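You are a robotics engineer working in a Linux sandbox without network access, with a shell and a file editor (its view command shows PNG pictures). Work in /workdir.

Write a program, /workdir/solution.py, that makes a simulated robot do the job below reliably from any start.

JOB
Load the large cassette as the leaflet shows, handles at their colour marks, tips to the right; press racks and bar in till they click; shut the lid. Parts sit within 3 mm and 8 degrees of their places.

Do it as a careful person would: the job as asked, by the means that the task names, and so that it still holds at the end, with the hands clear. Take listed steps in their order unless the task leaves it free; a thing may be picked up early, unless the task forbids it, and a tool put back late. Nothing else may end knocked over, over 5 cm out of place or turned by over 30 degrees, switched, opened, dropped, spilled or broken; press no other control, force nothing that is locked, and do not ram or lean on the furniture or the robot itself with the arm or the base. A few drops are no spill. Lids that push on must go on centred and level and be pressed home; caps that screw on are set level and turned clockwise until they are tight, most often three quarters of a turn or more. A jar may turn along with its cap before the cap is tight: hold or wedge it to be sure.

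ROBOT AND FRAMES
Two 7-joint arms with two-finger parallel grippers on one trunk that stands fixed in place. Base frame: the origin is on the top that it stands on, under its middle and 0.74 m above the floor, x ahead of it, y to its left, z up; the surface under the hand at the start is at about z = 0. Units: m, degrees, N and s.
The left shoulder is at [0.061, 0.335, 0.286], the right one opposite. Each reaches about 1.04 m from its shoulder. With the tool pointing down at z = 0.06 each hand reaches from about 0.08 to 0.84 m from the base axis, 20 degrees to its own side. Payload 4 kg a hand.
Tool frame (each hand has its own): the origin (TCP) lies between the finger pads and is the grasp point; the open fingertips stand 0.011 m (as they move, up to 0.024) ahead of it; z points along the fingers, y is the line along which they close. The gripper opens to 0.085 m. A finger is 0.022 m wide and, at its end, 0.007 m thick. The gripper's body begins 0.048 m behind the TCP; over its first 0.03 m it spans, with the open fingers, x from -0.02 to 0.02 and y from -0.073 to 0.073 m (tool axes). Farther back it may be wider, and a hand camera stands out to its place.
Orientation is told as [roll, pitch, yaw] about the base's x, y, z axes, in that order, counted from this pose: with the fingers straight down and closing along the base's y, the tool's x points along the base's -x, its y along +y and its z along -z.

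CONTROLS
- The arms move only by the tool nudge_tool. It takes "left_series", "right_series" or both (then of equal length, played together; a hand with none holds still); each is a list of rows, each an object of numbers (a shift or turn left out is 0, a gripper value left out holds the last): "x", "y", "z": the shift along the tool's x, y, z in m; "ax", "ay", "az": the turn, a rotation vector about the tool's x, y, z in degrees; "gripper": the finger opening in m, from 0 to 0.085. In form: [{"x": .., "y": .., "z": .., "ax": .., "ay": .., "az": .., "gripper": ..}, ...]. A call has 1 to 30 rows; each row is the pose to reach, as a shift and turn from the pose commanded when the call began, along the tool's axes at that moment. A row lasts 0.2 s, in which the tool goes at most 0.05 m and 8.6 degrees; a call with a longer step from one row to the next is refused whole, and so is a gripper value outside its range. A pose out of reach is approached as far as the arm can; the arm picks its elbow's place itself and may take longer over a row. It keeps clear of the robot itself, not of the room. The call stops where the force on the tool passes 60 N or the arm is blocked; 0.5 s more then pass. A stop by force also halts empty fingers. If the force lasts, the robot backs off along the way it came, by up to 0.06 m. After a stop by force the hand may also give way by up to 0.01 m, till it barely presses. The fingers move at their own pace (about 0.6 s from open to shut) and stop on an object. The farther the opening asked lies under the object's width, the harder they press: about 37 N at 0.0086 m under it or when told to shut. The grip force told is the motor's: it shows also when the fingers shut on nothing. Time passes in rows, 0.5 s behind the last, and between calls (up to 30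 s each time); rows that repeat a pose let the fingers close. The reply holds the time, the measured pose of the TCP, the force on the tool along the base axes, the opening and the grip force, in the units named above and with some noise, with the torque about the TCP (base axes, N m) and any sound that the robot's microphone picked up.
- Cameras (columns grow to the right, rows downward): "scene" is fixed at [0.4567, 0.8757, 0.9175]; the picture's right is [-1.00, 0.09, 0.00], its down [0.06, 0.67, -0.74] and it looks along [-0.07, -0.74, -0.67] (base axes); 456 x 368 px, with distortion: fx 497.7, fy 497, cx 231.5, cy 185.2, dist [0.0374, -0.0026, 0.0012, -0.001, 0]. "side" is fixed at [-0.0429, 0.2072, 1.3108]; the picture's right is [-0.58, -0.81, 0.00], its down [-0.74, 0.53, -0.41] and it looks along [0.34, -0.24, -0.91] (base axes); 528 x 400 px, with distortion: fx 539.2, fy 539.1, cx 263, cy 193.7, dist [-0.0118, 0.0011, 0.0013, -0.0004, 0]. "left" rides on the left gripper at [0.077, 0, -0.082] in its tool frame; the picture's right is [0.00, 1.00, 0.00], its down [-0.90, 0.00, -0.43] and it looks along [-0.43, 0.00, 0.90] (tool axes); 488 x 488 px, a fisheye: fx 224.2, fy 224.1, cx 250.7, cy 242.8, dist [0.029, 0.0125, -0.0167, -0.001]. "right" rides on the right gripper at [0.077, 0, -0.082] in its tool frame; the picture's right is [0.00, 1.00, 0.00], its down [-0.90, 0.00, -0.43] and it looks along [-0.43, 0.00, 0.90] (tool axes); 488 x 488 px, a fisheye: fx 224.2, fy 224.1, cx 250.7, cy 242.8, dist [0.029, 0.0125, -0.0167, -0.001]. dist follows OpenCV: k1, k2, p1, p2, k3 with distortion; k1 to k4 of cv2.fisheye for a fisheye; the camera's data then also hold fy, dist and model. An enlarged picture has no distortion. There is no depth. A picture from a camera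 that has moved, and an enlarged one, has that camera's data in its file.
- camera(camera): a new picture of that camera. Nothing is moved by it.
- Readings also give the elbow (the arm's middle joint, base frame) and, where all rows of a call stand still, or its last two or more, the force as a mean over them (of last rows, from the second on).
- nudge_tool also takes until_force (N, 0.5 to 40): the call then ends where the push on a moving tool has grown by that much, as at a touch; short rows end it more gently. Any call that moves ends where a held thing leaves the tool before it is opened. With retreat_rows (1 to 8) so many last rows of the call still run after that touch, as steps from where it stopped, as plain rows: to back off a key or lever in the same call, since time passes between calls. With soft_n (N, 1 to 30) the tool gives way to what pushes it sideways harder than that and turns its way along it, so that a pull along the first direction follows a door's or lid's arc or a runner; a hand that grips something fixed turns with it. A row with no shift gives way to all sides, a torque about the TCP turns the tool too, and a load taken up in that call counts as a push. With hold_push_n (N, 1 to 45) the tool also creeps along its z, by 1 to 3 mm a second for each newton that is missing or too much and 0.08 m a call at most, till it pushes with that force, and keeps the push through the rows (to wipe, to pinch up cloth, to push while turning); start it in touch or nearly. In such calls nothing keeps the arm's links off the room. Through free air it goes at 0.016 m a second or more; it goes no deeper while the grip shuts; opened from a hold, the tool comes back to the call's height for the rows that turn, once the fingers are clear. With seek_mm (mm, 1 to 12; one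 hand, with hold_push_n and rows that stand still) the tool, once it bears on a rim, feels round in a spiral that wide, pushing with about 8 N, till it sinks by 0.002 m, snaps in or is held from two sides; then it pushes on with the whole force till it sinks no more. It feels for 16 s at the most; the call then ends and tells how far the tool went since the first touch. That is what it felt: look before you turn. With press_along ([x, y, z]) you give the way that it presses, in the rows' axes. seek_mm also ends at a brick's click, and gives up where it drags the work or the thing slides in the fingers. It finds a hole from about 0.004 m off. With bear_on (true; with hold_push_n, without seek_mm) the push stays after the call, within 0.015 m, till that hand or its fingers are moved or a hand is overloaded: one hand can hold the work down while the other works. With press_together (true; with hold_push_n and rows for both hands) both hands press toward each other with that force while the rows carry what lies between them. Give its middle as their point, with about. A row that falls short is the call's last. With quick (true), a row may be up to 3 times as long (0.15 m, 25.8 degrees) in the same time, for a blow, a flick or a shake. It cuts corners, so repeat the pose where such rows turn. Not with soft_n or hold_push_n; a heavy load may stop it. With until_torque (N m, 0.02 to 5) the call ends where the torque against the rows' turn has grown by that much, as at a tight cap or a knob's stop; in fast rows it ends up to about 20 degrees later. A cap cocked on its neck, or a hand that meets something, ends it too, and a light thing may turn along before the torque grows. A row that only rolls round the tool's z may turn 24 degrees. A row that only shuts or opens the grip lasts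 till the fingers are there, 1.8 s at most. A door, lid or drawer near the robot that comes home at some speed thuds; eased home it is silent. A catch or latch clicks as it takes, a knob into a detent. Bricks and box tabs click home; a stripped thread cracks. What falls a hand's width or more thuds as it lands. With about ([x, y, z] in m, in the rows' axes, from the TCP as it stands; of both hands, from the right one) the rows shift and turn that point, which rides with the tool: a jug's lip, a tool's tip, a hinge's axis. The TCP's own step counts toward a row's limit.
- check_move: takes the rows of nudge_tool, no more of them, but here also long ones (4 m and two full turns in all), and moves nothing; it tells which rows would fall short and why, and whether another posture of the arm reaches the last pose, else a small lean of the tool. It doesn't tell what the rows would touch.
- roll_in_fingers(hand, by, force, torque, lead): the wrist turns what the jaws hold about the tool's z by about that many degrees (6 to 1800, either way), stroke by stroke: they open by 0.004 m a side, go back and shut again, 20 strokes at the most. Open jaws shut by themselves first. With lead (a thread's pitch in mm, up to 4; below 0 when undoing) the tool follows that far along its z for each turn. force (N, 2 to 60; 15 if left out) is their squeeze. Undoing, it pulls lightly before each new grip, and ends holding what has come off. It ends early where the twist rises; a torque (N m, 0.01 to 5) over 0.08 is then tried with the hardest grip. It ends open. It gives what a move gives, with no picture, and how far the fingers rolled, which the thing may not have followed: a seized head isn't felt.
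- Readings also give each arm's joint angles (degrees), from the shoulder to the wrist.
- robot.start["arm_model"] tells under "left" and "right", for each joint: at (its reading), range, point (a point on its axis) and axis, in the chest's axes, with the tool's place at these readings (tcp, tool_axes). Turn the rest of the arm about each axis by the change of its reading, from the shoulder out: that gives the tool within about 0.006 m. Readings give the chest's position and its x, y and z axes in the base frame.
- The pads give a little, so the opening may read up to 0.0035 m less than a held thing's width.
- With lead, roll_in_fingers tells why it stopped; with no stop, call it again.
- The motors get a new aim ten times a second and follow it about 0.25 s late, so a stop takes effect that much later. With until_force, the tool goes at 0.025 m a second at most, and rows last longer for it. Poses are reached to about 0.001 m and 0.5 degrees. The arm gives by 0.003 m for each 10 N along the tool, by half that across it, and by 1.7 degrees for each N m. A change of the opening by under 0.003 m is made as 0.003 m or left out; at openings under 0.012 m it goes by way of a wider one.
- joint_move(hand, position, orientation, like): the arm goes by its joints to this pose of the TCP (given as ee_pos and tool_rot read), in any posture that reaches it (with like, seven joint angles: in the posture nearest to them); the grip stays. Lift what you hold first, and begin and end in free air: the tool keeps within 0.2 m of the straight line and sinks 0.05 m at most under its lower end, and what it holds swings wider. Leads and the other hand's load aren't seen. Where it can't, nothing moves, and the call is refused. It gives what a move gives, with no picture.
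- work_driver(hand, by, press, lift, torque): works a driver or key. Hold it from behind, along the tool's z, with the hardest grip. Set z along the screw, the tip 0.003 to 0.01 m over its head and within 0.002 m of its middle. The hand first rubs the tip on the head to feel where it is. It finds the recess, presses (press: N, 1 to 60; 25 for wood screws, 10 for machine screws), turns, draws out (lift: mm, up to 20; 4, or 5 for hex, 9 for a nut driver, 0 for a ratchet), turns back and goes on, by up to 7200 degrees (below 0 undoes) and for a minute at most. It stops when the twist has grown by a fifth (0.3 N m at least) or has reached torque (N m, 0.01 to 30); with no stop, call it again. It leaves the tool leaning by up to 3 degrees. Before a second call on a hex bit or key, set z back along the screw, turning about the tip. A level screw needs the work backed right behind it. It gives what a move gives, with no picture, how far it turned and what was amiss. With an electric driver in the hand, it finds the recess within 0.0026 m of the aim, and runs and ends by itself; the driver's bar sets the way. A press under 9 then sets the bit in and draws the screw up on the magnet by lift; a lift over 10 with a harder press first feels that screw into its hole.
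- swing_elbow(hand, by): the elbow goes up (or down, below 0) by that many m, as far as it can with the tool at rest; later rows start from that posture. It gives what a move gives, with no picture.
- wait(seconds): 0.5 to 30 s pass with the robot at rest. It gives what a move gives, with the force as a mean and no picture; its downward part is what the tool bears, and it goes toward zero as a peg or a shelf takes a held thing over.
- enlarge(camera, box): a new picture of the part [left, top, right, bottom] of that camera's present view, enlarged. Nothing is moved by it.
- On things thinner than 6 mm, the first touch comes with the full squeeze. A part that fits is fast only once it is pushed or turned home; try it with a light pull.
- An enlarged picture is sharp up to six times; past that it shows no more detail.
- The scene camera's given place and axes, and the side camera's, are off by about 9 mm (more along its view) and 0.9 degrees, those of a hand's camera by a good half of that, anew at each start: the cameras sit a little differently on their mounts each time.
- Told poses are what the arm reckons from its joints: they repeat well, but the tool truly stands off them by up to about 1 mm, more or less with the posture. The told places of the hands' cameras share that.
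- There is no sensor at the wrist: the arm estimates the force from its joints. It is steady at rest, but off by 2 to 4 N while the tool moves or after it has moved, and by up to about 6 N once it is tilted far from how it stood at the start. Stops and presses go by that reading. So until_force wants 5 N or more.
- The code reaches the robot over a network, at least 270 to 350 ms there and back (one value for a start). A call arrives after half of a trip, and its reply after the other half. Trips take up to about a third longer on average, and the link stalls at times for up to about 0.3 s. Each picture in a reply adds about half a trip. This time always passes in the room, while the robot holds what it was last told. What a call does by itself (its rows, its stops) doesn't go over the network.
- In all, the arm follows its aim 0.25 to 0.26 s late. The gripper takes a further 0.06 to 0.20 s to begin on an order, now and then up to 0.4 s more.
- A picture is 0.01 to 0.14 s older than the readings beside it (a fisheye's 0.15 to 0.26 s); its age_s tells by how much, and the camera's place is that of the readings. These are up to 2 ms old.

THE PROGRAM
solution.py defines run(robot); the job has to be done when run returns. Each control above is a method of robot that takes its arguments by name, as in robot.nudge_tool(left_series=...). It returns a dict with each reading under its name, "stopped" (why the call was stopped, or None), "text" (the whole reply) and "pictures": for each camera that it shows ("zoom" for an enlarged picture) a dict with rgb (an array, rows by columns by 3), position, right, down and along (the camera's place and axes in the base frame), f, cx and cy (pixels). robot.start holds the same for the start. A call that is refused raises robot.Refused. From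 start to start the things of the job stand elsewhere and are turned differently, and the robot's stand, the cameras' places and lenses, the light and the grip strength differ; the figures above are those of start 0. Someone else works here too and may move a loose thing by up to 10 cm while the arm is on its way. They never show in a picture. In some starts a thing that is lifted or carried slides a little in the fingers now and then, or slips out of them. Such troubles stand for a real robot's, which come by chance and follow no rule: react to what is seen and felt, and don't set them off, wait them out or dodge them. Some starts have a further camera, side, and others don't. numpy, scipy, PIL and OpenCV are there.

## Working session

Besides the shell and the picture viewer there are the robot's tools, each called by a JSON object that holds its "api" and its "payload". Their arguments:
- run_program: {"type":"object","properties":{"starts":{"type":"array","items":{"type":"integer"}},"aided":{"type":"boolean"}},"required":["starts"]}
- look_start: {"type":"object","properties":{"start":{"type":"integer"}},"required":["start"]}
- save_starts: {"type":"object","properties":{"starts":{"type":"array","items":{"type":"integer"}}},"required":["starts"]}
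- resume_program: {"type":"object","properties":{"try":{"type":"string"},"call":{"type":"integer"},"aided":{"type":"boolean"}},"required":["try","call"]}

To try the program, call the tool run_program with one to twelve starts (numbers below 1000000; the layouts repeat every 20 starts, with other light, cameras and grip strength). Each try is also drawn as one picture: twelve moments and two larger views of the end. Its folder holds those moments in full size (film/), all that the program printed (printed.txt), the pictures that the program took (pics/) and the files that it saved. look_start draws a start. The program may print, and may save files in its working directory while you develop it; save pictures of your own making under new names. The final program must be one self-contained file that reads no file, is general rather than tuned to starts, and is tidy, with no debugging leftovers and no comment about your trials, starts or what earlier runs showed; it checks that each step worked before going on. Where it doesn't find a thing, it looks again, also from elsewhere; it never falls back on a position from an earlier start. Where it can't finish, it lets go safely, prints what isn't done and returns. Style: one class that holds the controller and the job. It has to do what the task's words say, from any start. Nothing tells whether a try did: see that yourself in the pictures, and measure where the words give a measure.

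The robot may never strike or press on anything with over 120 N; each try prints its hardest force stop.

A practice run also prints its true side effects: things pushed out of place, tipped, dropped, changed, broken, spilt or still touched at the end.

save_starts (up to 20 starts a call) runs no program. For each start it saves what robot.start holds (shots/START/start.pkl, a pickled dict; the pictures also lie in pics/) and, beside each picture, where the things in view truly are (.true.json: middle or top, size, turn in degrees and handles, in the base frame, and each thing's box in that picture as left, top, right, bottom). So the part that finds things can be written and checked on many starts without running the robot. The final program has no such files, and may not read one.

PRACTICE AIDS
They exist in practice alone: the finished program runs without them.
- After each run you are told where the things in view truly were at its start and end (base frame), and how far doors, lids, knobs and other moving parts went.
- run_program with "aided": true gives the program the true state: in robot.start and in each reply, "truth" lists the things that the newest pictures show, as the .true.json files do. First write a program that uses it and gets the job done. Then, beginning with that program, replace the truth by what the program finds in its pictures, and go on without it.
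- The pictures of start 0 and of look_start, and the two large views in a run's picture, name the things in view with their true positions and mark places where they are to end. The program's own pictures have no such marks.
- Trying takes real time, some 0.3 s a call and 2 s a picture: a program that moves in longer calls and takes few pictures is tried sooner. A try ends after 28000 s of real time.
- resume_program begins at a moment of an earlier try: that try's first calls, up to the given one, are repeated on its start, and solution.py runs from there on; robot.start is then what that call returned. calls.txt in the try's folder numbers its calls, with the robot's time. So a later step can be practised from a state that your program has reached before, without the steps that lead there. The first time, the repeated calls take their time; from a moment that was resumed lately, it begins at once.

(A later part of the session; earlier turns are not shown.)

```bash
cd /workdir; ls; ls runs; cat src/f_do.py
```

```text
__pycache__
dev
mont.py
pics
runs
shots
show_truth.py
solution.py
src
start0
v
002_start0
003_start0
004_start0
005_start0
006_start0
007_start0
007_start1
007_start14
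007_start15
007_start17
007_start18
007_start19
007_start3
007_start4
007_start6
007_start8
007_start9
008_start0
009_start0
010_start0
011_start2
012_start2
013_start0
013_start1
013_start8

    # ------------------------------------------------------------------ handling a part

    def holds(self):
        return self.reading["right_grip_width"] > self.opening + 0.003

    def pick(self, part):
        """Take a part as planned, after a last look at it, and lift it."""
        plan = part.plan
        self.travel(part.pose @ plan.grasp @ frame(-APPROACH * Z))
        self.set_fingers(plan.opening)
        view = self.look(self.points_round(part, 0.02))
        pose, overlap, _ = self.fit(part, part.pose, [view], self.level_slack(part.pose), 0.008)
        change = offset(part.pose, pose)
        if overlap < 0.65 or length(change[:3]) > 0.008 or length(change[3:]) > 6:
            raise RuntimeError(f"the {part.name} is no longer where it was")
        part.pose, goal = pose, pose @ plan.grasp
        self.glide(goal @ frame(-0.03 * Z), step=0.015)
        self.feel(goal, 9)
        if length(offset(goal, self.tool)[:3]) > 0.004:
            raise RuntimeError(f"the fingers met something by the {part.name}")
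        self.set_fingers(plan.squeeze)
        if abs(self.reading["right_grip_width"] + 0.0004 - plan.width) > 0.0024:
            raise RuntimeError(f"the fingers missed the {part.name}")
        self.held, self.grasp, part.seat, part.clicked = part, plan.grasp, None, False
        lifted = frame(0.012 * Z) @ goal
        self.glide(lifted, lifted @ frame(-0.04 * Z), step=0.01)

    def check_grasp(self, slide):
        """Look how the held part sits in the fingers now; returns the view."""
        part = self.held
        view = self.look(moved(self.tool, grid((-0.04, 0.11), (-0.08, 0.08), (0, 0.06))))
        axes = abs(self.grasp[:3, :3])
        turns = axes @ (0.7, 4, 0.7) * (0.01 if part.shape is HANDLE else 1, 1, 1)
        pose, overlap, _ = self.fit(part, part.pose, [view],
                                    np.r_[axes @ (0.005, 0.001, 0.002), turns], slide)
        if not self.holds():
            raise RuntimeError(f"the {part.name} has slipped out")
        if overlap > 0.65:
            part.pose, self.grasp = pose, inverse(pose) @ self.tool
        return view

    def let_go(self, opening):
        """Open the fingers a little and draw them back along themselves."""
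        self.set_fingers(opening)
        self.held = None
        self.glide(self.tool @ frame(-0.02 * Z), step=0.005)
        self.glide(self.tool @ frame(-0.03 * Z))

    def set_aside(self):
        """Set the held part down on a free spot of the table, rolled as planned."""
        part, plan = self.held, self.held.plan
        self.check_grasp(0.04 * (plan.squeeze == 0))
        spot = self.free_spot(part)
        self.travel(frame(APPROACH * Z) @ spot @ self.grasp)
        self.check_grasp(0.012 * (plan.squeeze == 0))
        self.glide(frame(0.015 * Z) @ spot @ self.grasp, step=0.015)
        self.feel(spot @ self.grasp, 7)
        self.let_go(plan.opening)
        part.detours += plan.then is not None
        lying = about(X, 90 * round(plan.roll / 90))
        part.pose = frame((*spot[:2, 3], abs(lying[2, :3]) @ part.shape.half),
                          bearing(spot[:3, 0]) * Z) @ lying

    def insert(self):
        """Bring the held part to its seat, measuring both on the way, and press it home."""
        part, plan = self.held, self.held.plan
        inward = 0 if part.shape is RACK else 0.02 if plan.seat[1, 3] < -0.01 else -0.02

        def above_seat(height, across=0.0, along=0.0, tilt=0.0):
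            return (self.cassette @ frame((0, across, height)) @ plan.seat
                    @ frame(along * X, tilt * Y) @ self.grasp)

        self.travel(above_seat(APPROACH, inward))
        self.clicked = False
        for slide, across in ((0.04, inward / 2), (0.008, 0)):
            if not self.track_cassette([self.check_grasp(slide)]):
                raise RuntimeError("the cassette is no longer where it was")
            balls = self.hand_balls(plan.width)
            gaps = self.distance(moved(above_seat(0), balls[:, :3]), self.solids(without=part))
            if (gaps - balls[:, 3]).min() < -0.004:
                raise RuntimeError(f"the {part.name} has slid too far in the fingers")
            self.glide(above_seat(0.024 if across else 0.02, across), step=0.01)
        if part.shape is BAR:
            # It only just fits between the walls: one end goes in first and finds its wall.
            self.glide(above_seat(0.02, 0, -0.0035, 4), above_seat(0.012, 0, -0.0035, 4),
                       above_seat(0.012, 0, 0.003, 4), above_seat(0.008, 0, 0.0027), step=0.002)
            self.grasp = frame(0.0027 * X) @ self.grasp
        idle_force, self.tray_in_doubt = self.force[2], True
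        self.feel(above_seat(-0.0005), 8)
        if self.tool[2, 3] - above_seat(0)[2, 3] > 0.005:
            raise RuntimeError(f"the {part.name} does not go in")
        if part.shape is not HANDLE:
            self.press(idle_force, 32)
        self.let_go(plan.width + 0.005)
        part.pose, part.seat, part.clicked = self.cassette @ plan.seat, plan.seat, self.clicked

    def press_on(self, points, solids, limit):
        """Press with the shut fingertips on the handiest of some points; True if it clicked."""
        options = grid(range(len(points)), (0, 15, -15, 30, -30), (0, 15, -15, 30, -30),
                       np.arange(0, 360, 15))
        poses = self.poses_at(np.c_[points[options[:, 0].astype(int)], options[:, 1:]])
        poses = frame(np.outer(0.002 + abs(poses[:, 2, :2]) @ (0.011, 0.007), Z)) @ poses
        poses = poses @ frame(-self.fingertip(0) * Z)
        balls = self.hand_balls(0)
        best, _ = self.easiest(options[:, 0] + (length(options[:, 1:3]) / 15) ** 2,
                               [(poses, balls, solids)])
        self.set_fingers(0)
        self.travel(frame(0.03 * Z) @ poses[best])
        idle_force, self.clicked = self.force[2], False
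        self.feel(frame(-0.006 * Z) @ poses[best], 6)
        self.press(idle_force, limit)
        self.glide(frame(0.04 * Z) @ self.tool)
        return self.clicked

    def in_place(self, part):
        """Whether a part, as last measured, is well within the tolerance of a seat."""
        for seat in self.seats(part):
            error = offset(self.cassette @ seat, part.pose)
            if length(error[:3]) < (0.0027 if part.done else 0.002) and length(error[4:]) < 4:
                part.seat = seat
                return self.attitude(part, part.pose) == 0
        return False

    def review(self):
        """Look into the cassette and note which parts are in their places for good."""
        views = self.find_cassette()
        for part in reversed(self.parts):
            if part.seat is not None and not (self.bar.done or part.done and part.clicked):
                part.done = (self.measure(part, views) and self.in_place(part)
                             and (part.shape is HANDLE or part.clicked))
        self.tray_in_doubt = False

    def advance(self, part):
        """Take a part, however it lies, one step nearer to its place."""
        self.find(part)
        if not (self.in_place(part) and self.is_due(part)):
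            part.plan = self.plan(part)
            self.pick(part)
            if part.plan.seat is None:
                self.set_aside()
            else:
                self.insert()
        elif part.shape is HANDLE or part.clicked:
            part.done = True
        else:
            top = np.outer((0, 0.05, -0.05), X) + part.shape.half * Z
            part.clicked = self.press_on(moved(part.pose, top), self.solids(part), 48)
            self.tray_in_doubt = True

    def back_off(self):
        """After a setback: note whether a part is still held, and draw the hand back."""
        self.tray_in_doubt = True
        if self.held and not self.holds():
            last = self.held.pose
            self.held.pose = frame((*last[:2, 3], 0.01), bearing(last[:3, 0]) * Z)
            self.held = None
        if not self.held and self.holds():
            self.set_fingers(min(self.reading["right_grip_width"] + 0.006, WIDE_OPEN))
        if self.tool[2, 3] < 0.12:
            away = 0.01 * (self.tool[2, :3] if self.held else -Z)
            self.nudge([np.r_[count * away, 0, 0, 0] for count in range(1, 6)])
```

```bash
cd /workdir; cat src/a_head.py src/b_arm.py
```

```text
"""Load the large instrument cassette as its leaflet shows, and shut the lid.

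The right arm does the work, guided by its hand camera; the left arm stands aside.
Lengths are in metres, angles in degrees, and a pose is a 4 x 4 matrix.

The cassette's frame has its origin on the table, x to the right and y towards the hinge.
A part's frame has its origin in its middle and x along it (towards an instrument's tip).
"""
import itertools
import re
from types import SimpleNamespace

import cv2
import numpy as np
from scipy import ndimage
from scipy.spatial.transform import Rotation

X, Y, Z = np.eye(3)
DOWN = np.diag([-1.0, 1.0, -1.0, 1.0])

# The robot.
SHOULDER = np.array([0.06, -0.335, 0.286])
UPPER_ARM, FOREARM, HAND = 0.4208, 0.3143, 0.3095
HOME = (0.42, -0.2, 0.40)
LEFT_PARK = (0.25, 0.58, 0.40)
WIDE_OPEN = 0.085
FINGER_HALF_WIDTH = 0.011
STIFFNESS = 2800.0

# The room.
CEILING = 0.36
CELL = 0.02
ROOM_CORNER = np.array([-0.2, -1.1, 0.0])
ROOM_CELLS = (55, 85, 28)
SURVEY_SPOTS = ((0.33, 0.17), (0.33, -0.04), (0.36, -0.25), (0.33, -0.46), (0.26, -0.67))

# Hue and least saturation of each colour, once the table is balanced to TABLE_RGB.
TABLE_RGB = np.array([0.838, 1.0, 0.919])
HUES = {"red": (3, 0.33), "orange": (30, 0.42), "yellow": (52, 0.40), "green": (141, 0.36),
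        "teal": (186, 0.39), "blue": (215, 0.37), "purple": (264, 0.23)}
HANDLE_COLOURS = ("black", "purple", "green", "red", "yellow", "blue")

# The cassette.
FLOOR = 0.006
ROWS = (np.arange(6) - 2.5) * 0.025
MARK_X = -0.083
SLOTS_X = (-0.060, -0.014, 0.0, 0.014, 0.060, 0.072, 0.084)
SLOTS_Y = (-0.060, -0.020, 0.020, 0.060)
RACK_X, RACK_Z = 0.037, 0.0148
HANDLE_X, HANDLE_Z = -0.015, 0.019
BAR_Z = 0.0294
HINGE = (0.0, 0.092, 0.037)
LID_OPEN = 112.0
TOOTH = 0.0144

# Handling: how far off the hand waits before it goes in, and the cost of setting a part aside.
APPROACH = 0.06
DETOUR = 7.0
ATTEMPTS = 30


def frame(shift=(0, 0, 0), turn=(0, 0, 0)):
    """Poses from shifts and rotation vectors."""
    shift, turn = np.broadcast_arrays(np.asarray(shift, float), np.asarray(turn, float))
    pose = np.zeros(shift.shape[:-1] + (4, 4))
    turns = Rotation.from_rotvec(np.radians(turn).reshape(-1, 3))
    pose[..., :3, :3] = turns.as_matrix().reshape(shift.shape + (3,))
    pose[..., :3, 3] = shift
    pose[..., 3, 3] = 1
    return pose


def inverse(pose):
    return np.linalg.inv(pose)


def offset(origin, pose):
    """Shift and rotation vector that lead from origin to pose, along the origin's axes."""
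    step = inverse(origin) @ pose
    return np.r_[step[:3, 3], Rotation.from_matrix(step[:3, :3]).as_rotvec(degrees=True)]


def moved(pose, points):
    """Points (n x 3) carried by a pose, or by each of several."""
    return np.asarray(points) @ np.swapaxes(pose[..., :3, :3], -1, -2) + pose[..., None, :3, 3]


def length(vectors):
    return np.linalg.norm(vectors, axis=-1)


def unit(vectors):
    return vectors / np.maximum(length(vectors), 1e-9)[..., None]


def wrap(angle):
    return (angle + 180) % 360 - 180


def bearing(vectors):
    return np.degrees(np.arctan2(vectors[..., 1], vectors[..., 0]))


def about(axis, angles):
    """Poses that turn about an axis."""
    return frame(turn=np.multiply.outer(angles, axis))


def roll_of(pose):
    """How far a frame is turned about its x axis, counted from z pointing up."""
    return np.degrees(np.arctan2(pose[2, 1], pose[2, 2]))


def grid(*axes):
    """All combinations of the given values, one to a row."""
    return np.stack(np.meshgrid(*axes, indexing="ij"), -1).reshape(-1, len(axes)).astype(float)


def box(pose, middle, half, rounding=0.0):
    """A solid: a box about a point in the given frame, with a layer all round it."""
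    return SimpleNamespace(pose=pose @ frame(middle), half=np.array(half), rounding=rounding)


def corners(solid, extra=0.0):
    half = solid.half + solid.rounding + extra
    return moved(solid.pose, grid((-1, 1), (-1, 1), (-1, 1)) * half)


def loft(rings):
    """A shape that spans rings of corners: its faces, and points along its edges."""
    vertices, count = np.vstack(rings), len(rings[0])
    loops = np.arange(len(vertices)).reshape(-1, count)
    sides = [[near[i - 1], near[i], far[i], far[i - 1]]
             for near, far in zip(loops, loops[1:]) for i in range(count)]
    edges = {frozenset((side[i - 1], side[i])) for side in sides for i in range(4)}
    rims = []
    for first, second in vertices[sorted(map(sorted, edges))]:
        steps = int(np.ceil(length(second - first) / 0.002))
        rims.append(first + np.outer((np.arange(steps) + 0.5) / steps, second - first))
    return SimpleNamespace(vertices=vertices, rims=np.vstack(rims), half=vertices.max(0),
                           faces=sides + [loops[0], loops[-1]])


def prism(outline, half_depth, axis):
    """A flat outline drawn out along an axis; both are given in millimetres."""
    return loft([np.insert(np.array(outline, float), axis, side * half_depth, axis=1) / 1000
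                 for side in (-1, 1)])


def lathe(*profile):
    """A round shape from places along x and radii, in millimetres."""
    return loft([np.insert(radius * RING, 0, x, axis=1) / 1000 for x, radius in profile])


def settle(misfit, slack, noise, start):
    """Robust least squares: values within about their slack of 0 that make misfit small."""
    slack = np.asarray(slack, float)
    values = start / slack
    for _ in range(4):
        errors = misfit(values * slack)
        slopes = np.stack([(misfit((values + 0.01 * nudge) * slack) - errors) / 0.01
                           for nudge in np.eye(len(slack))], 1)
        weighted = slopes.T * (0.1 / (noise ** 2 + errors ** 2))
        values = values - np.linalg.solve(weighted @ slopes + np.eye(len(slack)),
                                          weighted @ errors + values)
    return values * slack


def sample(image, pixels):
    """An image's values at pixels (column, row), interpolated."""
    return ndimage.map_coordinates(image, np.moveaxis(pixels[..., ::-1], -1, 0), order=1,
                                   mode="nearest")


def lookup(mask, pixels):
    """A mask's values at pixels (column, row); beyond the picture, those at its border."""
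    column, row = np.moveaxis(np.rint(pixels).astype(int).clip(0, len(mask) - 1), -1, 0)
    return mask[row, column]


def grown(mask, radius):
    """A mask widened by so many pixels."""
    return cv2.distanceTransform((~mask).astype(np.uint8), cv2.DIST_L2, 3) <= radius


RING = about(Z, np.arange(16) * 22.5)[:, :2, 0]
NOTCH = [(-7.2, 8.8), (-5.3, 6.1), (-5.3, 4.4), (-4.6, 1.75), (-2.65, -0.2), (0, -0.9),
         (2.65, -0.2), (4.6, 1.75), (5.3, 4.4), (5.3, 6.1), (7.2, 8.8)]
RACK = prism([(78, 8.8), (78, -8.8), (-78, -8.8), (-78, 8.8)]
             + [(1000 * row + x, z) for row in ROWS for x, z in NOTCH], 6, 1)
BAR = prism([(-86, -7), (86, -7), (86, 7), (-86, 7)], 5, 2)
TAB = prism([(-20, -9.5), (20, -9.5), (20, 9.5), (-20, 9.5)], 2, 2)
HANDLE = lathe((-60, 3.8), (-58.5, 5), (58, 5), (60, 3.8))
COLLAR = lathe((60, 3.8), (62, 4), (69, 1))

# Points on the edges of the cassette's colour marks and floor slots, with their outward normals.
PATCHES = ([(MARK_X, row, FLOOR + 0.00035, 0.013, 0.008) for row in ROWS]
           + [(x, y, FLOOR, 0.002, 0.016) for x in SLOTS_X for y in SLOTS_Y])
EDGES = np.array([(x + side * half_x, y + share * half_y, z, side, 0, 0) if across else
                  (x + share * half_x, y + side * half_y, z, 0, side, 0)
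                  for x, y, z, half_x, half_y in PATCHES for side in (-1, 1)
                  for across in (True, False)
                  for share in ((-0.7, -0.25, 0.25, 0.7) if across or half_x > 0.01 else (0,))])


class CassetteLoader:
    """Controls the robot and does the job. A step that goes wrong raises RuntimeError."""

    def __init__(self, robot):
        self.robot = robot
        self.reading = robot.start
        self.opening = WIDE_OPEN
        self.clicked = False
        self.lens = robot.start["pictures"]["right"]
        self.mount = inverse(self.tool) @ self.told_eye(self.lens)
        self.mount_error = np.eye(4)
        self.balance = None
        self.room = None
        self.survey_views = []
        self.cassette = None
        self.tray_in_doubt = False
        self.marks = HANDLE_COLOURS
        self.lid_angle = LID_OPEN
        self.latched = False
        self.rest = None
        self.held = None
        self.grasp = None
        self.racks = [self.new_part(f"{which} rack", "teal", RACK, RACK_Z)
                      for which in ("first", "second")]
        self.instruments = [self.new_part(f"{colour} instrument", colour, HANDLE, HANDLE_Z)
                            for colour in HANDLE_COLOURS]
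        self.bar = self.new_part("holding bar", "orange", BAR, BAR_Z)
        self.parts = self.racks + self.instruments + [self.bar]

    @staticmethod
    def new_part(name, colour, shape, seat_height):
        """A part's record; its seat is the pose in the cassette's frame where it has been put."""
        return SimpleNamespace(name=name, colour=colour, shape=shape, seat_height=seat_height,
                               pose=None, seat=None, plan=None, detours=0, clicked=False,
                               done=False)

    # ------------------------------------------------------------------ moving

    def pose_of(self, hand):
        turn = Rotation.from_euler("xyz", self.reading[f"{hand}_tool_rot"], degrees=True)
        return frame(self.reading[f"{hand}_ee_pos"], turn.as_rotvec(degrees=True)) @ DOWN

    @property
    def tool(self):
        return self.pose_of("right")

    @property
    def force(self):
        return np.array(self.reading["right_ft_force"])

    def nudge(self, steps, hand="right", **options):
        """Play steps (shift and turn along the tool's axes); True if nothing stopped them."""
        rows = [dict(zip(("x", "y", "z", "ax", "ay", "az"), map(float, step))) for step in steps]
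        self.reading = self.robot.nudge_tool(**{f"{hand}_series": rows}, **options)
        self.clicked |= bool(re.search("heard:.*(click|snap)", self.reading["text"]))
        if self.held:
            self.held.pose = self.tool @ inverse(self.grasp)
        return not self.reading["stopped"]

    def set_fingers(self, opening):
        """Open or shut the fingers; they make a small change exactly only by way of a wider one."""
        widths = [opening]
        if 0 < abs(opening - self.opening) < 0.0035:
            widths.insert(0, min(opening + 0.007, WIDE_OPEN))
        self.opening = opening
        self.reading = self.robot.nudge_tool(
            right_series=[{"gripper": float(width)} for width in widths])

    def follow(self, poses, hand="right"):
        """Run through up to 30 closely spaced poses in free air."""
        start = self.pose_of(hand)
        if not self.nudge([offset(start, pose) for pose in poses], hand):
            raise RuntimeError(self.reading["stopped"])
        miss = offset(poses[-1], self.pose_of(hand))
        if length(miss[:3]) > 0.006 or length(miss[3:]) > 2.5:
            raise RuntimeError("the arm fell short")

    def raise_elbow(self):
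        """Swing the elbow back up if it has drifted to one side."""
        if length(self.postures(self.tool[None])[1][0] - self.reading["right_elbow"]) > 0.09:
            self.reading = self.robot.swing_elbow(hand="right", by=0.3)

    def glide(self, *goals, step=0.02):
        """Go straight from one pose to the next."""
        stops = (self.tool,) + goals
        self.follow(np.concatenate([self.line(a, b, step) for a, b in zip(stops, stops[1:])]))

    def feel(self, goal, force):
        """Go slowly towards a pose; True if the hand met something on the way."""
        steps = [offset(self.tool, pose) for pose in self.line(self.tool, goal, 0.003)]
        return not self.nudge(steps[:30], until_force=force)

    def sink(self, depth):
        """Move the hand's aim straight down (or up, below 0), whatever it bears on."""
        return self.nudge([np.r_[-depth * self.tool[2, :3], 0, 0, 0]])

    def press(self, idle_force, limit):
        """Press down in small steps until something clicks, then ease off."""
        for _ in range(16):
            if self.clicked or self.force[2] - idle_force > limit or not self.sink(0.002):
                break
        self.sink(min(idle_force - self.force[2], 0) / STIFFNESS)

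    @staticmethod
    def line(start, goal, step):
        """Evenly spaced poses from start (left out) to goal."""
        change = offset(start, goal)
        count = int(max(length(change[:3]) / step, length(change[3:]) / 7)) + 1
        steps = np.outer(np.arange(1, count + 1) / count, change)
        return start @ frame(steps[:, :3], steps[:, 3:])

    def go_home(self):
        """Rise above everything, then go by the joints into an easy posture."""
        if self.tool[2, 3] < 0.22:
            self.travel(frame((0.25 - self.tool[2, 3]) * Z) @ self.tool)
        self.glide(frame((HOME[2] - self.tool[2, 3]) * Z) @ self.tool, step=0.04)
        joints = self.postures(frame([HOME], 180 * Z) @ DOWN)[0][0]
        self.reading = self.robot.joint_move(hand="right", position=list(HOME),
                                             orientation=[0, 0, 180], like=joints.tolist())

    def park_left_arm(self):
        start = self.pose_of("left")
        raised = frame((LEFT_PARK[2] - start[2, 3]) * Z) @ start
        self.follow(np.concatenate([self.line(start, raised, 0.04),
                                    self.line(raised, frame(LEFT_PARK) @ DOWN, 0.04)]), "left")

    # ------------------------------------------------------------------ the arm and its room

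    @staticmethod
    def fingertip(opening):
        """How far the fingertips stand ahead of the grasp point."""
        return np.sqrt(0.0575 ** 2 - (opening / 2 - 0.0055) ** 2) - 0.0335

    def hand_balls(self, opening):
        """Balls (x, y, z, radius) that fill the hand, in the tool frame."""
        pad, tip = opening / 2, self.fingertip(opening)
        crank = (0.056 + 0.15 * pad, -0.066 - 0.45 * pad)
        links = [((pad + 0.0035, tip - 0.003), (pad + 0.0035, tip - 0.035), 0.0035, 0.0078, 9, 4),
                 ((pad + 0.009, tip - 0.012), (pad + 0.010, tip - 0.038), 0.005, 0.003, 5, 2),
                 ((pad + 0.008, tip - 0.044), (pad + 0.0255, tip - 0.051), 0.008, 0.007, 3, 2),
                 ((pad + 0.0255, tip - 0.051), crank, 0.008, 0.006, 5, 2),
                 ((pad + 0.008, tip - 0.047), (0.013, -0.07), 0.009, 0.011, 4, 2),
                 (crank, (0.03, -0.085), 0.012, 0.006, 3, 2)]
        balls = [(x, side * y, z, radius)
                 for start, end, radius, reach, along, across in links
                 for y, z in np.linspace(start, end, along)
                 for x in np.linspace(-reach, reach, across) for side in (-1, 1)]
        balls += [(0, 0, z, 0.039) for z in (-0.087, -0.11, -0.135)]
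        balls += [(0, 0, z, 0.048) for z in (-0.17, -0.2, -0.23, -0.26, -0.29, -0.32)]
        balls += [(0.077, 0, -0.095, 0.027), (0.05, 0, -0.12, 0.027)]
        balls += [(0.06, y, -0.17, 0.03) for y in (-0.025, 0, 0.025)]
        return np.array(balls)

    def laden_balls(self):
        """Balls that fill the hand as it is now, and the part that it holds."""
        balls = self.hand_balls(self.reading["right_grip_width"])
        if not self.held:
            return balls
        half = self.held.shape.half
        radius = half[1:].mean()
        front = half[0] + (0.043 if self.held.shape is HANDLE else 0)
        spine = np.outer(np.linspace(radius - half[0], front - radius, 22), X)
        return np.r_[balls, np.c_[moved(inverse(self.grasp), spine), np.full(22, radius)]]

    def lid_pose(self, angle):
        """The lid's frame: its origin on the hinge, and the tab along -y."""
        return self.cassette @ frame(HINGE, -np.multiply.outer(angle, X))

    def lid_solid(self):
        return box(self.lid_pose(self.lid_angle), (0, -0.092, 0), (0.102, 0.09, 0.002))

    def cassette_solids(self):
        solids = [box(self.cassette, (0, 0, 0.003), (0.102, 0.09, 0.003))]
        for side in (-1, 1):
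            solids += [box(self.cassette, (side * 0.1003, 0, 0.0175), (0.0018, 0.09, 0.0175)),
                       box(self.cassette, (0, side * 0.0883, 0.0175), (0.102, 0.0018, 0.0175)),
                       box(self.cassette, (0, side * 0.083, 0.028), (0.011, 0.004, 0.006)),
                       box(self.cassette, (side * RACK_X, 0, 0.0085), (0.0095, 0.0815, 0.0025))]
        return solids

    def part_solids(self, part):
        if part.shape is HANDLE:
            return [box(part.pose, (0, 0, 0), (0.056, 0, 0), 0.005),
                    box(part.pose, (0.081, 0, 0), (0.021, 0.007, 0.003))]
        return [box(part.pose, (0, 0, 0), part.shape.half)]

    def loose_solids(self, without=None):
        """The parts, the instrument rest and the cassette's tray, as far as they are known."""
        solids = [solid for part in self.parts for solid in (
            self.part_solids(part) if part.pose is not None and part is not without else ())]
        if self.rest is not None:
            solids.append(box(self.rest, (0, 0, 0.002), (0.065, 0.098, 0.002)))
            solids += [box(self.rest, (x, 0, 0.01), (0.004, 0.098, 0.01)) for x in (-0.048, 0.048)]
        return solids + (self.cassette_solids() if self.cassette is not None else [])

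    def solids(self, without=None, lid=True):
        """All that is known to be in the hand's way."""
        base = np.eye(4)
        solids = [box(base, (0.3, 0, -0.5), (2, 2, 0.5)),
                  box(base, (-0.02, 0, 0.4), (0, 0, 0.4), 0.06)]
        for y in (-SHOULDER[1], SHOULDER[1]):
            solids += [box(base, (SHOULDER[0], y, 0.1), (0, 0, 0.1), 0.05),
                       box(base, (SHOULDER[0], y, 0.3), (0, 0, 0.05), 0.072)]
        if lid and self.cassette is not None:
            solids += [self.lid_solid(),
                       box(self.lid_pose(self.lid_angle), (0, -0.19, 0), (0.02, 0.01, 0.003))]
        return solids + self.loose_solids(without)

    @staticmethod
    def distance(points, solids):
        """How far each point is from the nearest solid; below 0 inside one."""
        columns = np.ascontiguousarray(points.reshape(-1, 3).T)
        nearest = np.full(columns.shape[1], np.inf)
        for solid in solids:
            over = abs(solid.pose[:3, :3].T @ (columns - solid.pose[:3, 3:])) - solid.half[:, None]
            gap = np.sqrt((over.clip(0) ** 2).sum(0)) + over.max(0).clip(None, 0)
            nearest = np.minimum(nearest, gap - solid.rounding)
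        return nearest.reshape(points.shape[:-1])

    def room_distance(self, points):
        """How far each point is from space that has not been seen to be empty."""
        if self.room is None:
            return points[..., 2] - CEILING
        cells = np.moveaxis((points - ROOM_CORNER) / CELL, -1, 0)
        return ndimage.map_coordinates(self.room, cells, order=1, mode="nearest")

    @staticmethod
    def twist(poses):
        """The hand's turn about the vertical, counted from the middle of the last joint's range."""
        wrist = poses[..., :3, 3] - HAND * poses[..., :3, 2]
        return wrap(CassetteLoader.coordinates(poses)[..., 5] - bearing(wrist - SHOULDER) - 180)

    @staticmethod
    def coordinates(poses):
        """Tool poses as position, lean from the vertical (two values) and yaw."""
        lean = np.degrees(np.arccos(-poses[..., 2, 2].clip(-1, 1)))[..., None]
        lean = lean * unit(np.cross(-Z, poses[..., :3, 2]))
        yaw = bearing((frame(turn=-lean) @ poses @ DOWN)[..., :3, 0])
        return np.concatenate([poses[..., :3, 3], lean[..., :2], yaw[..., None]], -1)

    @staticmethod
    def poses_at(coordinates):
        lean = frame(coordinates[..., :3], coordinates[..., 3:] * (1, 1, 0))
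        return lean @ frame(turn=coordinates[..., 3:] * Z) @ DOWN

    def postures(self, poses):
        """For each tool pose, the posture with the elbow up: its joint angles, elbow and cost."""
        wrist = poses[:, :3, 3] - HAND * poses[:, :3, 2] - SHOULDER
        span, heading = length(wrist), bearing(wrist)
        spread, bend = (np.degrees(np.arccos(np.clip(cosine, -1, 1))) for cosine in (
            (UPPER_ARM ** 2 + span ** 2 - FOREARM ** 2) / (2 * UPPER_ARM * span),
            (span ** 2 - UPPER_ARM ** 2 - FOREARM ** 2) / (2 * UPPER_ARM * FOREARM)))
        stoop = np.degrees(np.arccos(wrist[:, 2] / span)) - spread
        upper = about(Z, heading) @ about(Y, stoop)
        hand = inverse(upper @ about(Y, bend)) @ poses * (-1, -1, 1, 1)
        swivel, flex = -bearing(hand[:, :3, 2]), np.degrees(np.arccos(hand[:, 2, 2].clip(-1, 1)))
        twist = self.twist(poses)
        roll = twist + wrap(-bearing(hand[:, 2, :2] * (-1, 1)) - twist)
        excess = [(0.275 - span) / 0.009, (span - 0.69) / 0.011, (abs(swivel) - 100) / 15,
                  (22 - flex) / 5, (flex - 95) / 6, (abs(roll) - 140) / 17, (12 - stoop) / 25]
        return (np.c_[heading, stoop, 0 * span, bend, swivel, flex, roll],
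                SHOULDER + UPPER_ARM * upper[:, :3, 2],
                sum(np.maximum(over, 0) ** 2 for over in excess))

    def strain(self, poses, balls, solids, margin):
        """Costs of tool poses (n x 3): for the posture, for known solids and for unseen space."""
        _, elbow, posture = self.postures(poses)
        wrist = poses[:, :3, 3] - HAND * poses[:, :3, 2]
        forearm = np.stack([wrist + share * (elbow - wrist) for share in (0.2, 0.45, 0.7, 1)], 1)
        points = np.concatenate([moved(poses, balls[:, :3]), forearm], 1)
        radii = np.r_[balls[:, 3], np.full(4, 0.06)]
        gaps = self.distance(points, solids) - radii
        known = 10 * np.maximum(1 - gaps / (margin + 0.25 * radii), 0).max(1) ** 2
        unseen = np.maximum(0.5 * margin + 1.2 * radii - self.room_distance(points), 0).max(1)
        return np.c_[posture, known, 150 * unseen]

    def burden(self, stages, margin=0.001):
        """The cost of each candidate; a stage is its poses, the hand's balls and the solids."""
        costs = np.array([self.strain(*stage, margin) for stage in stages])
        return costs[..., 0].max(0) + costs[..., 1:].sum((0, 2))

    def easiest(self, costs, stages, margin=0.001):
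        """The index and whole cost of the best candidate, given what each costs by itself."""
        bounds = costs + np.max([self.postures(poses)[2] for poses, _, _ in stages], axis=0)
        best = None, np.inf
        for chunk in np.array_split(bounds.argsort(), len(costs) // 100 + 1)[:80]:
            if bounds[chunk[0]] < best[1]:
                totals = costs[chunk] + self.burden(
                    [(poses[chunk], balls, solids) for poses, balls, solids in stages], margin)
                best = min(best, (chunk[totals.argmin()], totals.min()), key=lambda pair: pair[1])
        return best

    def travel(self, goal):
        """Take the hand, and what it holds, to a pose by a short, low and clear way."""
        balls, solids = self.laden_balls(), self.solids(without=self.held)
        ends = np.array([self.tool, goal])
        start, end = self.coordinates(ends)
        twists = self.twist(ends)
        rolls = self.postures(ends)[0][:, 6]
        laps = 360 * round((self.reading["right_joint angles"][6] - rolls[0]) / 360)
        swing = twists[1] - twists[0] - laps
        end[5] = start[5] + swing + wrap(end[5] - start[5] - swing)
        allowed = self.strain(ends, balls, solids, 0.012).max(0) + 0.5
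        pace = 0.03 if self.held else 0.04
        legs = {}

        def leg(a, b):
            key = tuple(np.r_[a, b].round(4))
            if key not in legs:
                count = int(max(length(b[:3] - a[:3]) / pace, abs(b[3:] - a[3:]).sum() / 7.5)) + 1
                poses = self.poses_at(np.linspace(a, b, 2 * count + 1)[1:])
                excess = self.strain(poses, balls, solids, 0.012).max(0) - allowed
                legs[key] = poses[1::2], excess.clip(0).sum()
            return legs[key]

        ring = np.radians(np.arange(0, 360, 45))
        asides = [np.zeros(6)] + [reach * np.r_[np.cos(angle), np.sin(angle), 0, 0, 0, 0]
                                  for reach in (0.07, 0.16) for angle in ring]
        routes = []
        for height, out, back in itertools.product(
                (0, 0.1, 0.14, 0.19, 0.25, 0.3, CEILING + 0.05), asides, asides):
            route = np.array([start, start + out, end + back, end])
            route[1:3, 2] = route[1:3, 2].clip(height)
            effort = length(np.diff(route[:, :3], axis=0)).sum()
            routes.append((effort + 0.03 * (out.any() + back.any()) + bool(self.held) * height,
                           route))
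        best_cost, best_route = np.inf, None
        for cost, route in sorted(routes, key=lambda entry: entry[0]):
            for first in (0, 2, 1):
                if cost < best_cost:
                    cost += 0.3 * leg(route[first], route[first + 1])[1]
            if cost < best_cost:
                best_cost, best_route = cost, route
        if best_cost > 6:
            raise RuntimeError("no clear way for the hand")
        poses = np.concatenate([leg(a, b)[0] for a, b in zip(best_route, best_route[1:])
                                if abs(a - b).max() > 1e-6] or [[goal]])
        for batch in np.array_split(poses, -(-len(poses) // 15)):
            self.follow(batch)
            self.raise_elbow()
```

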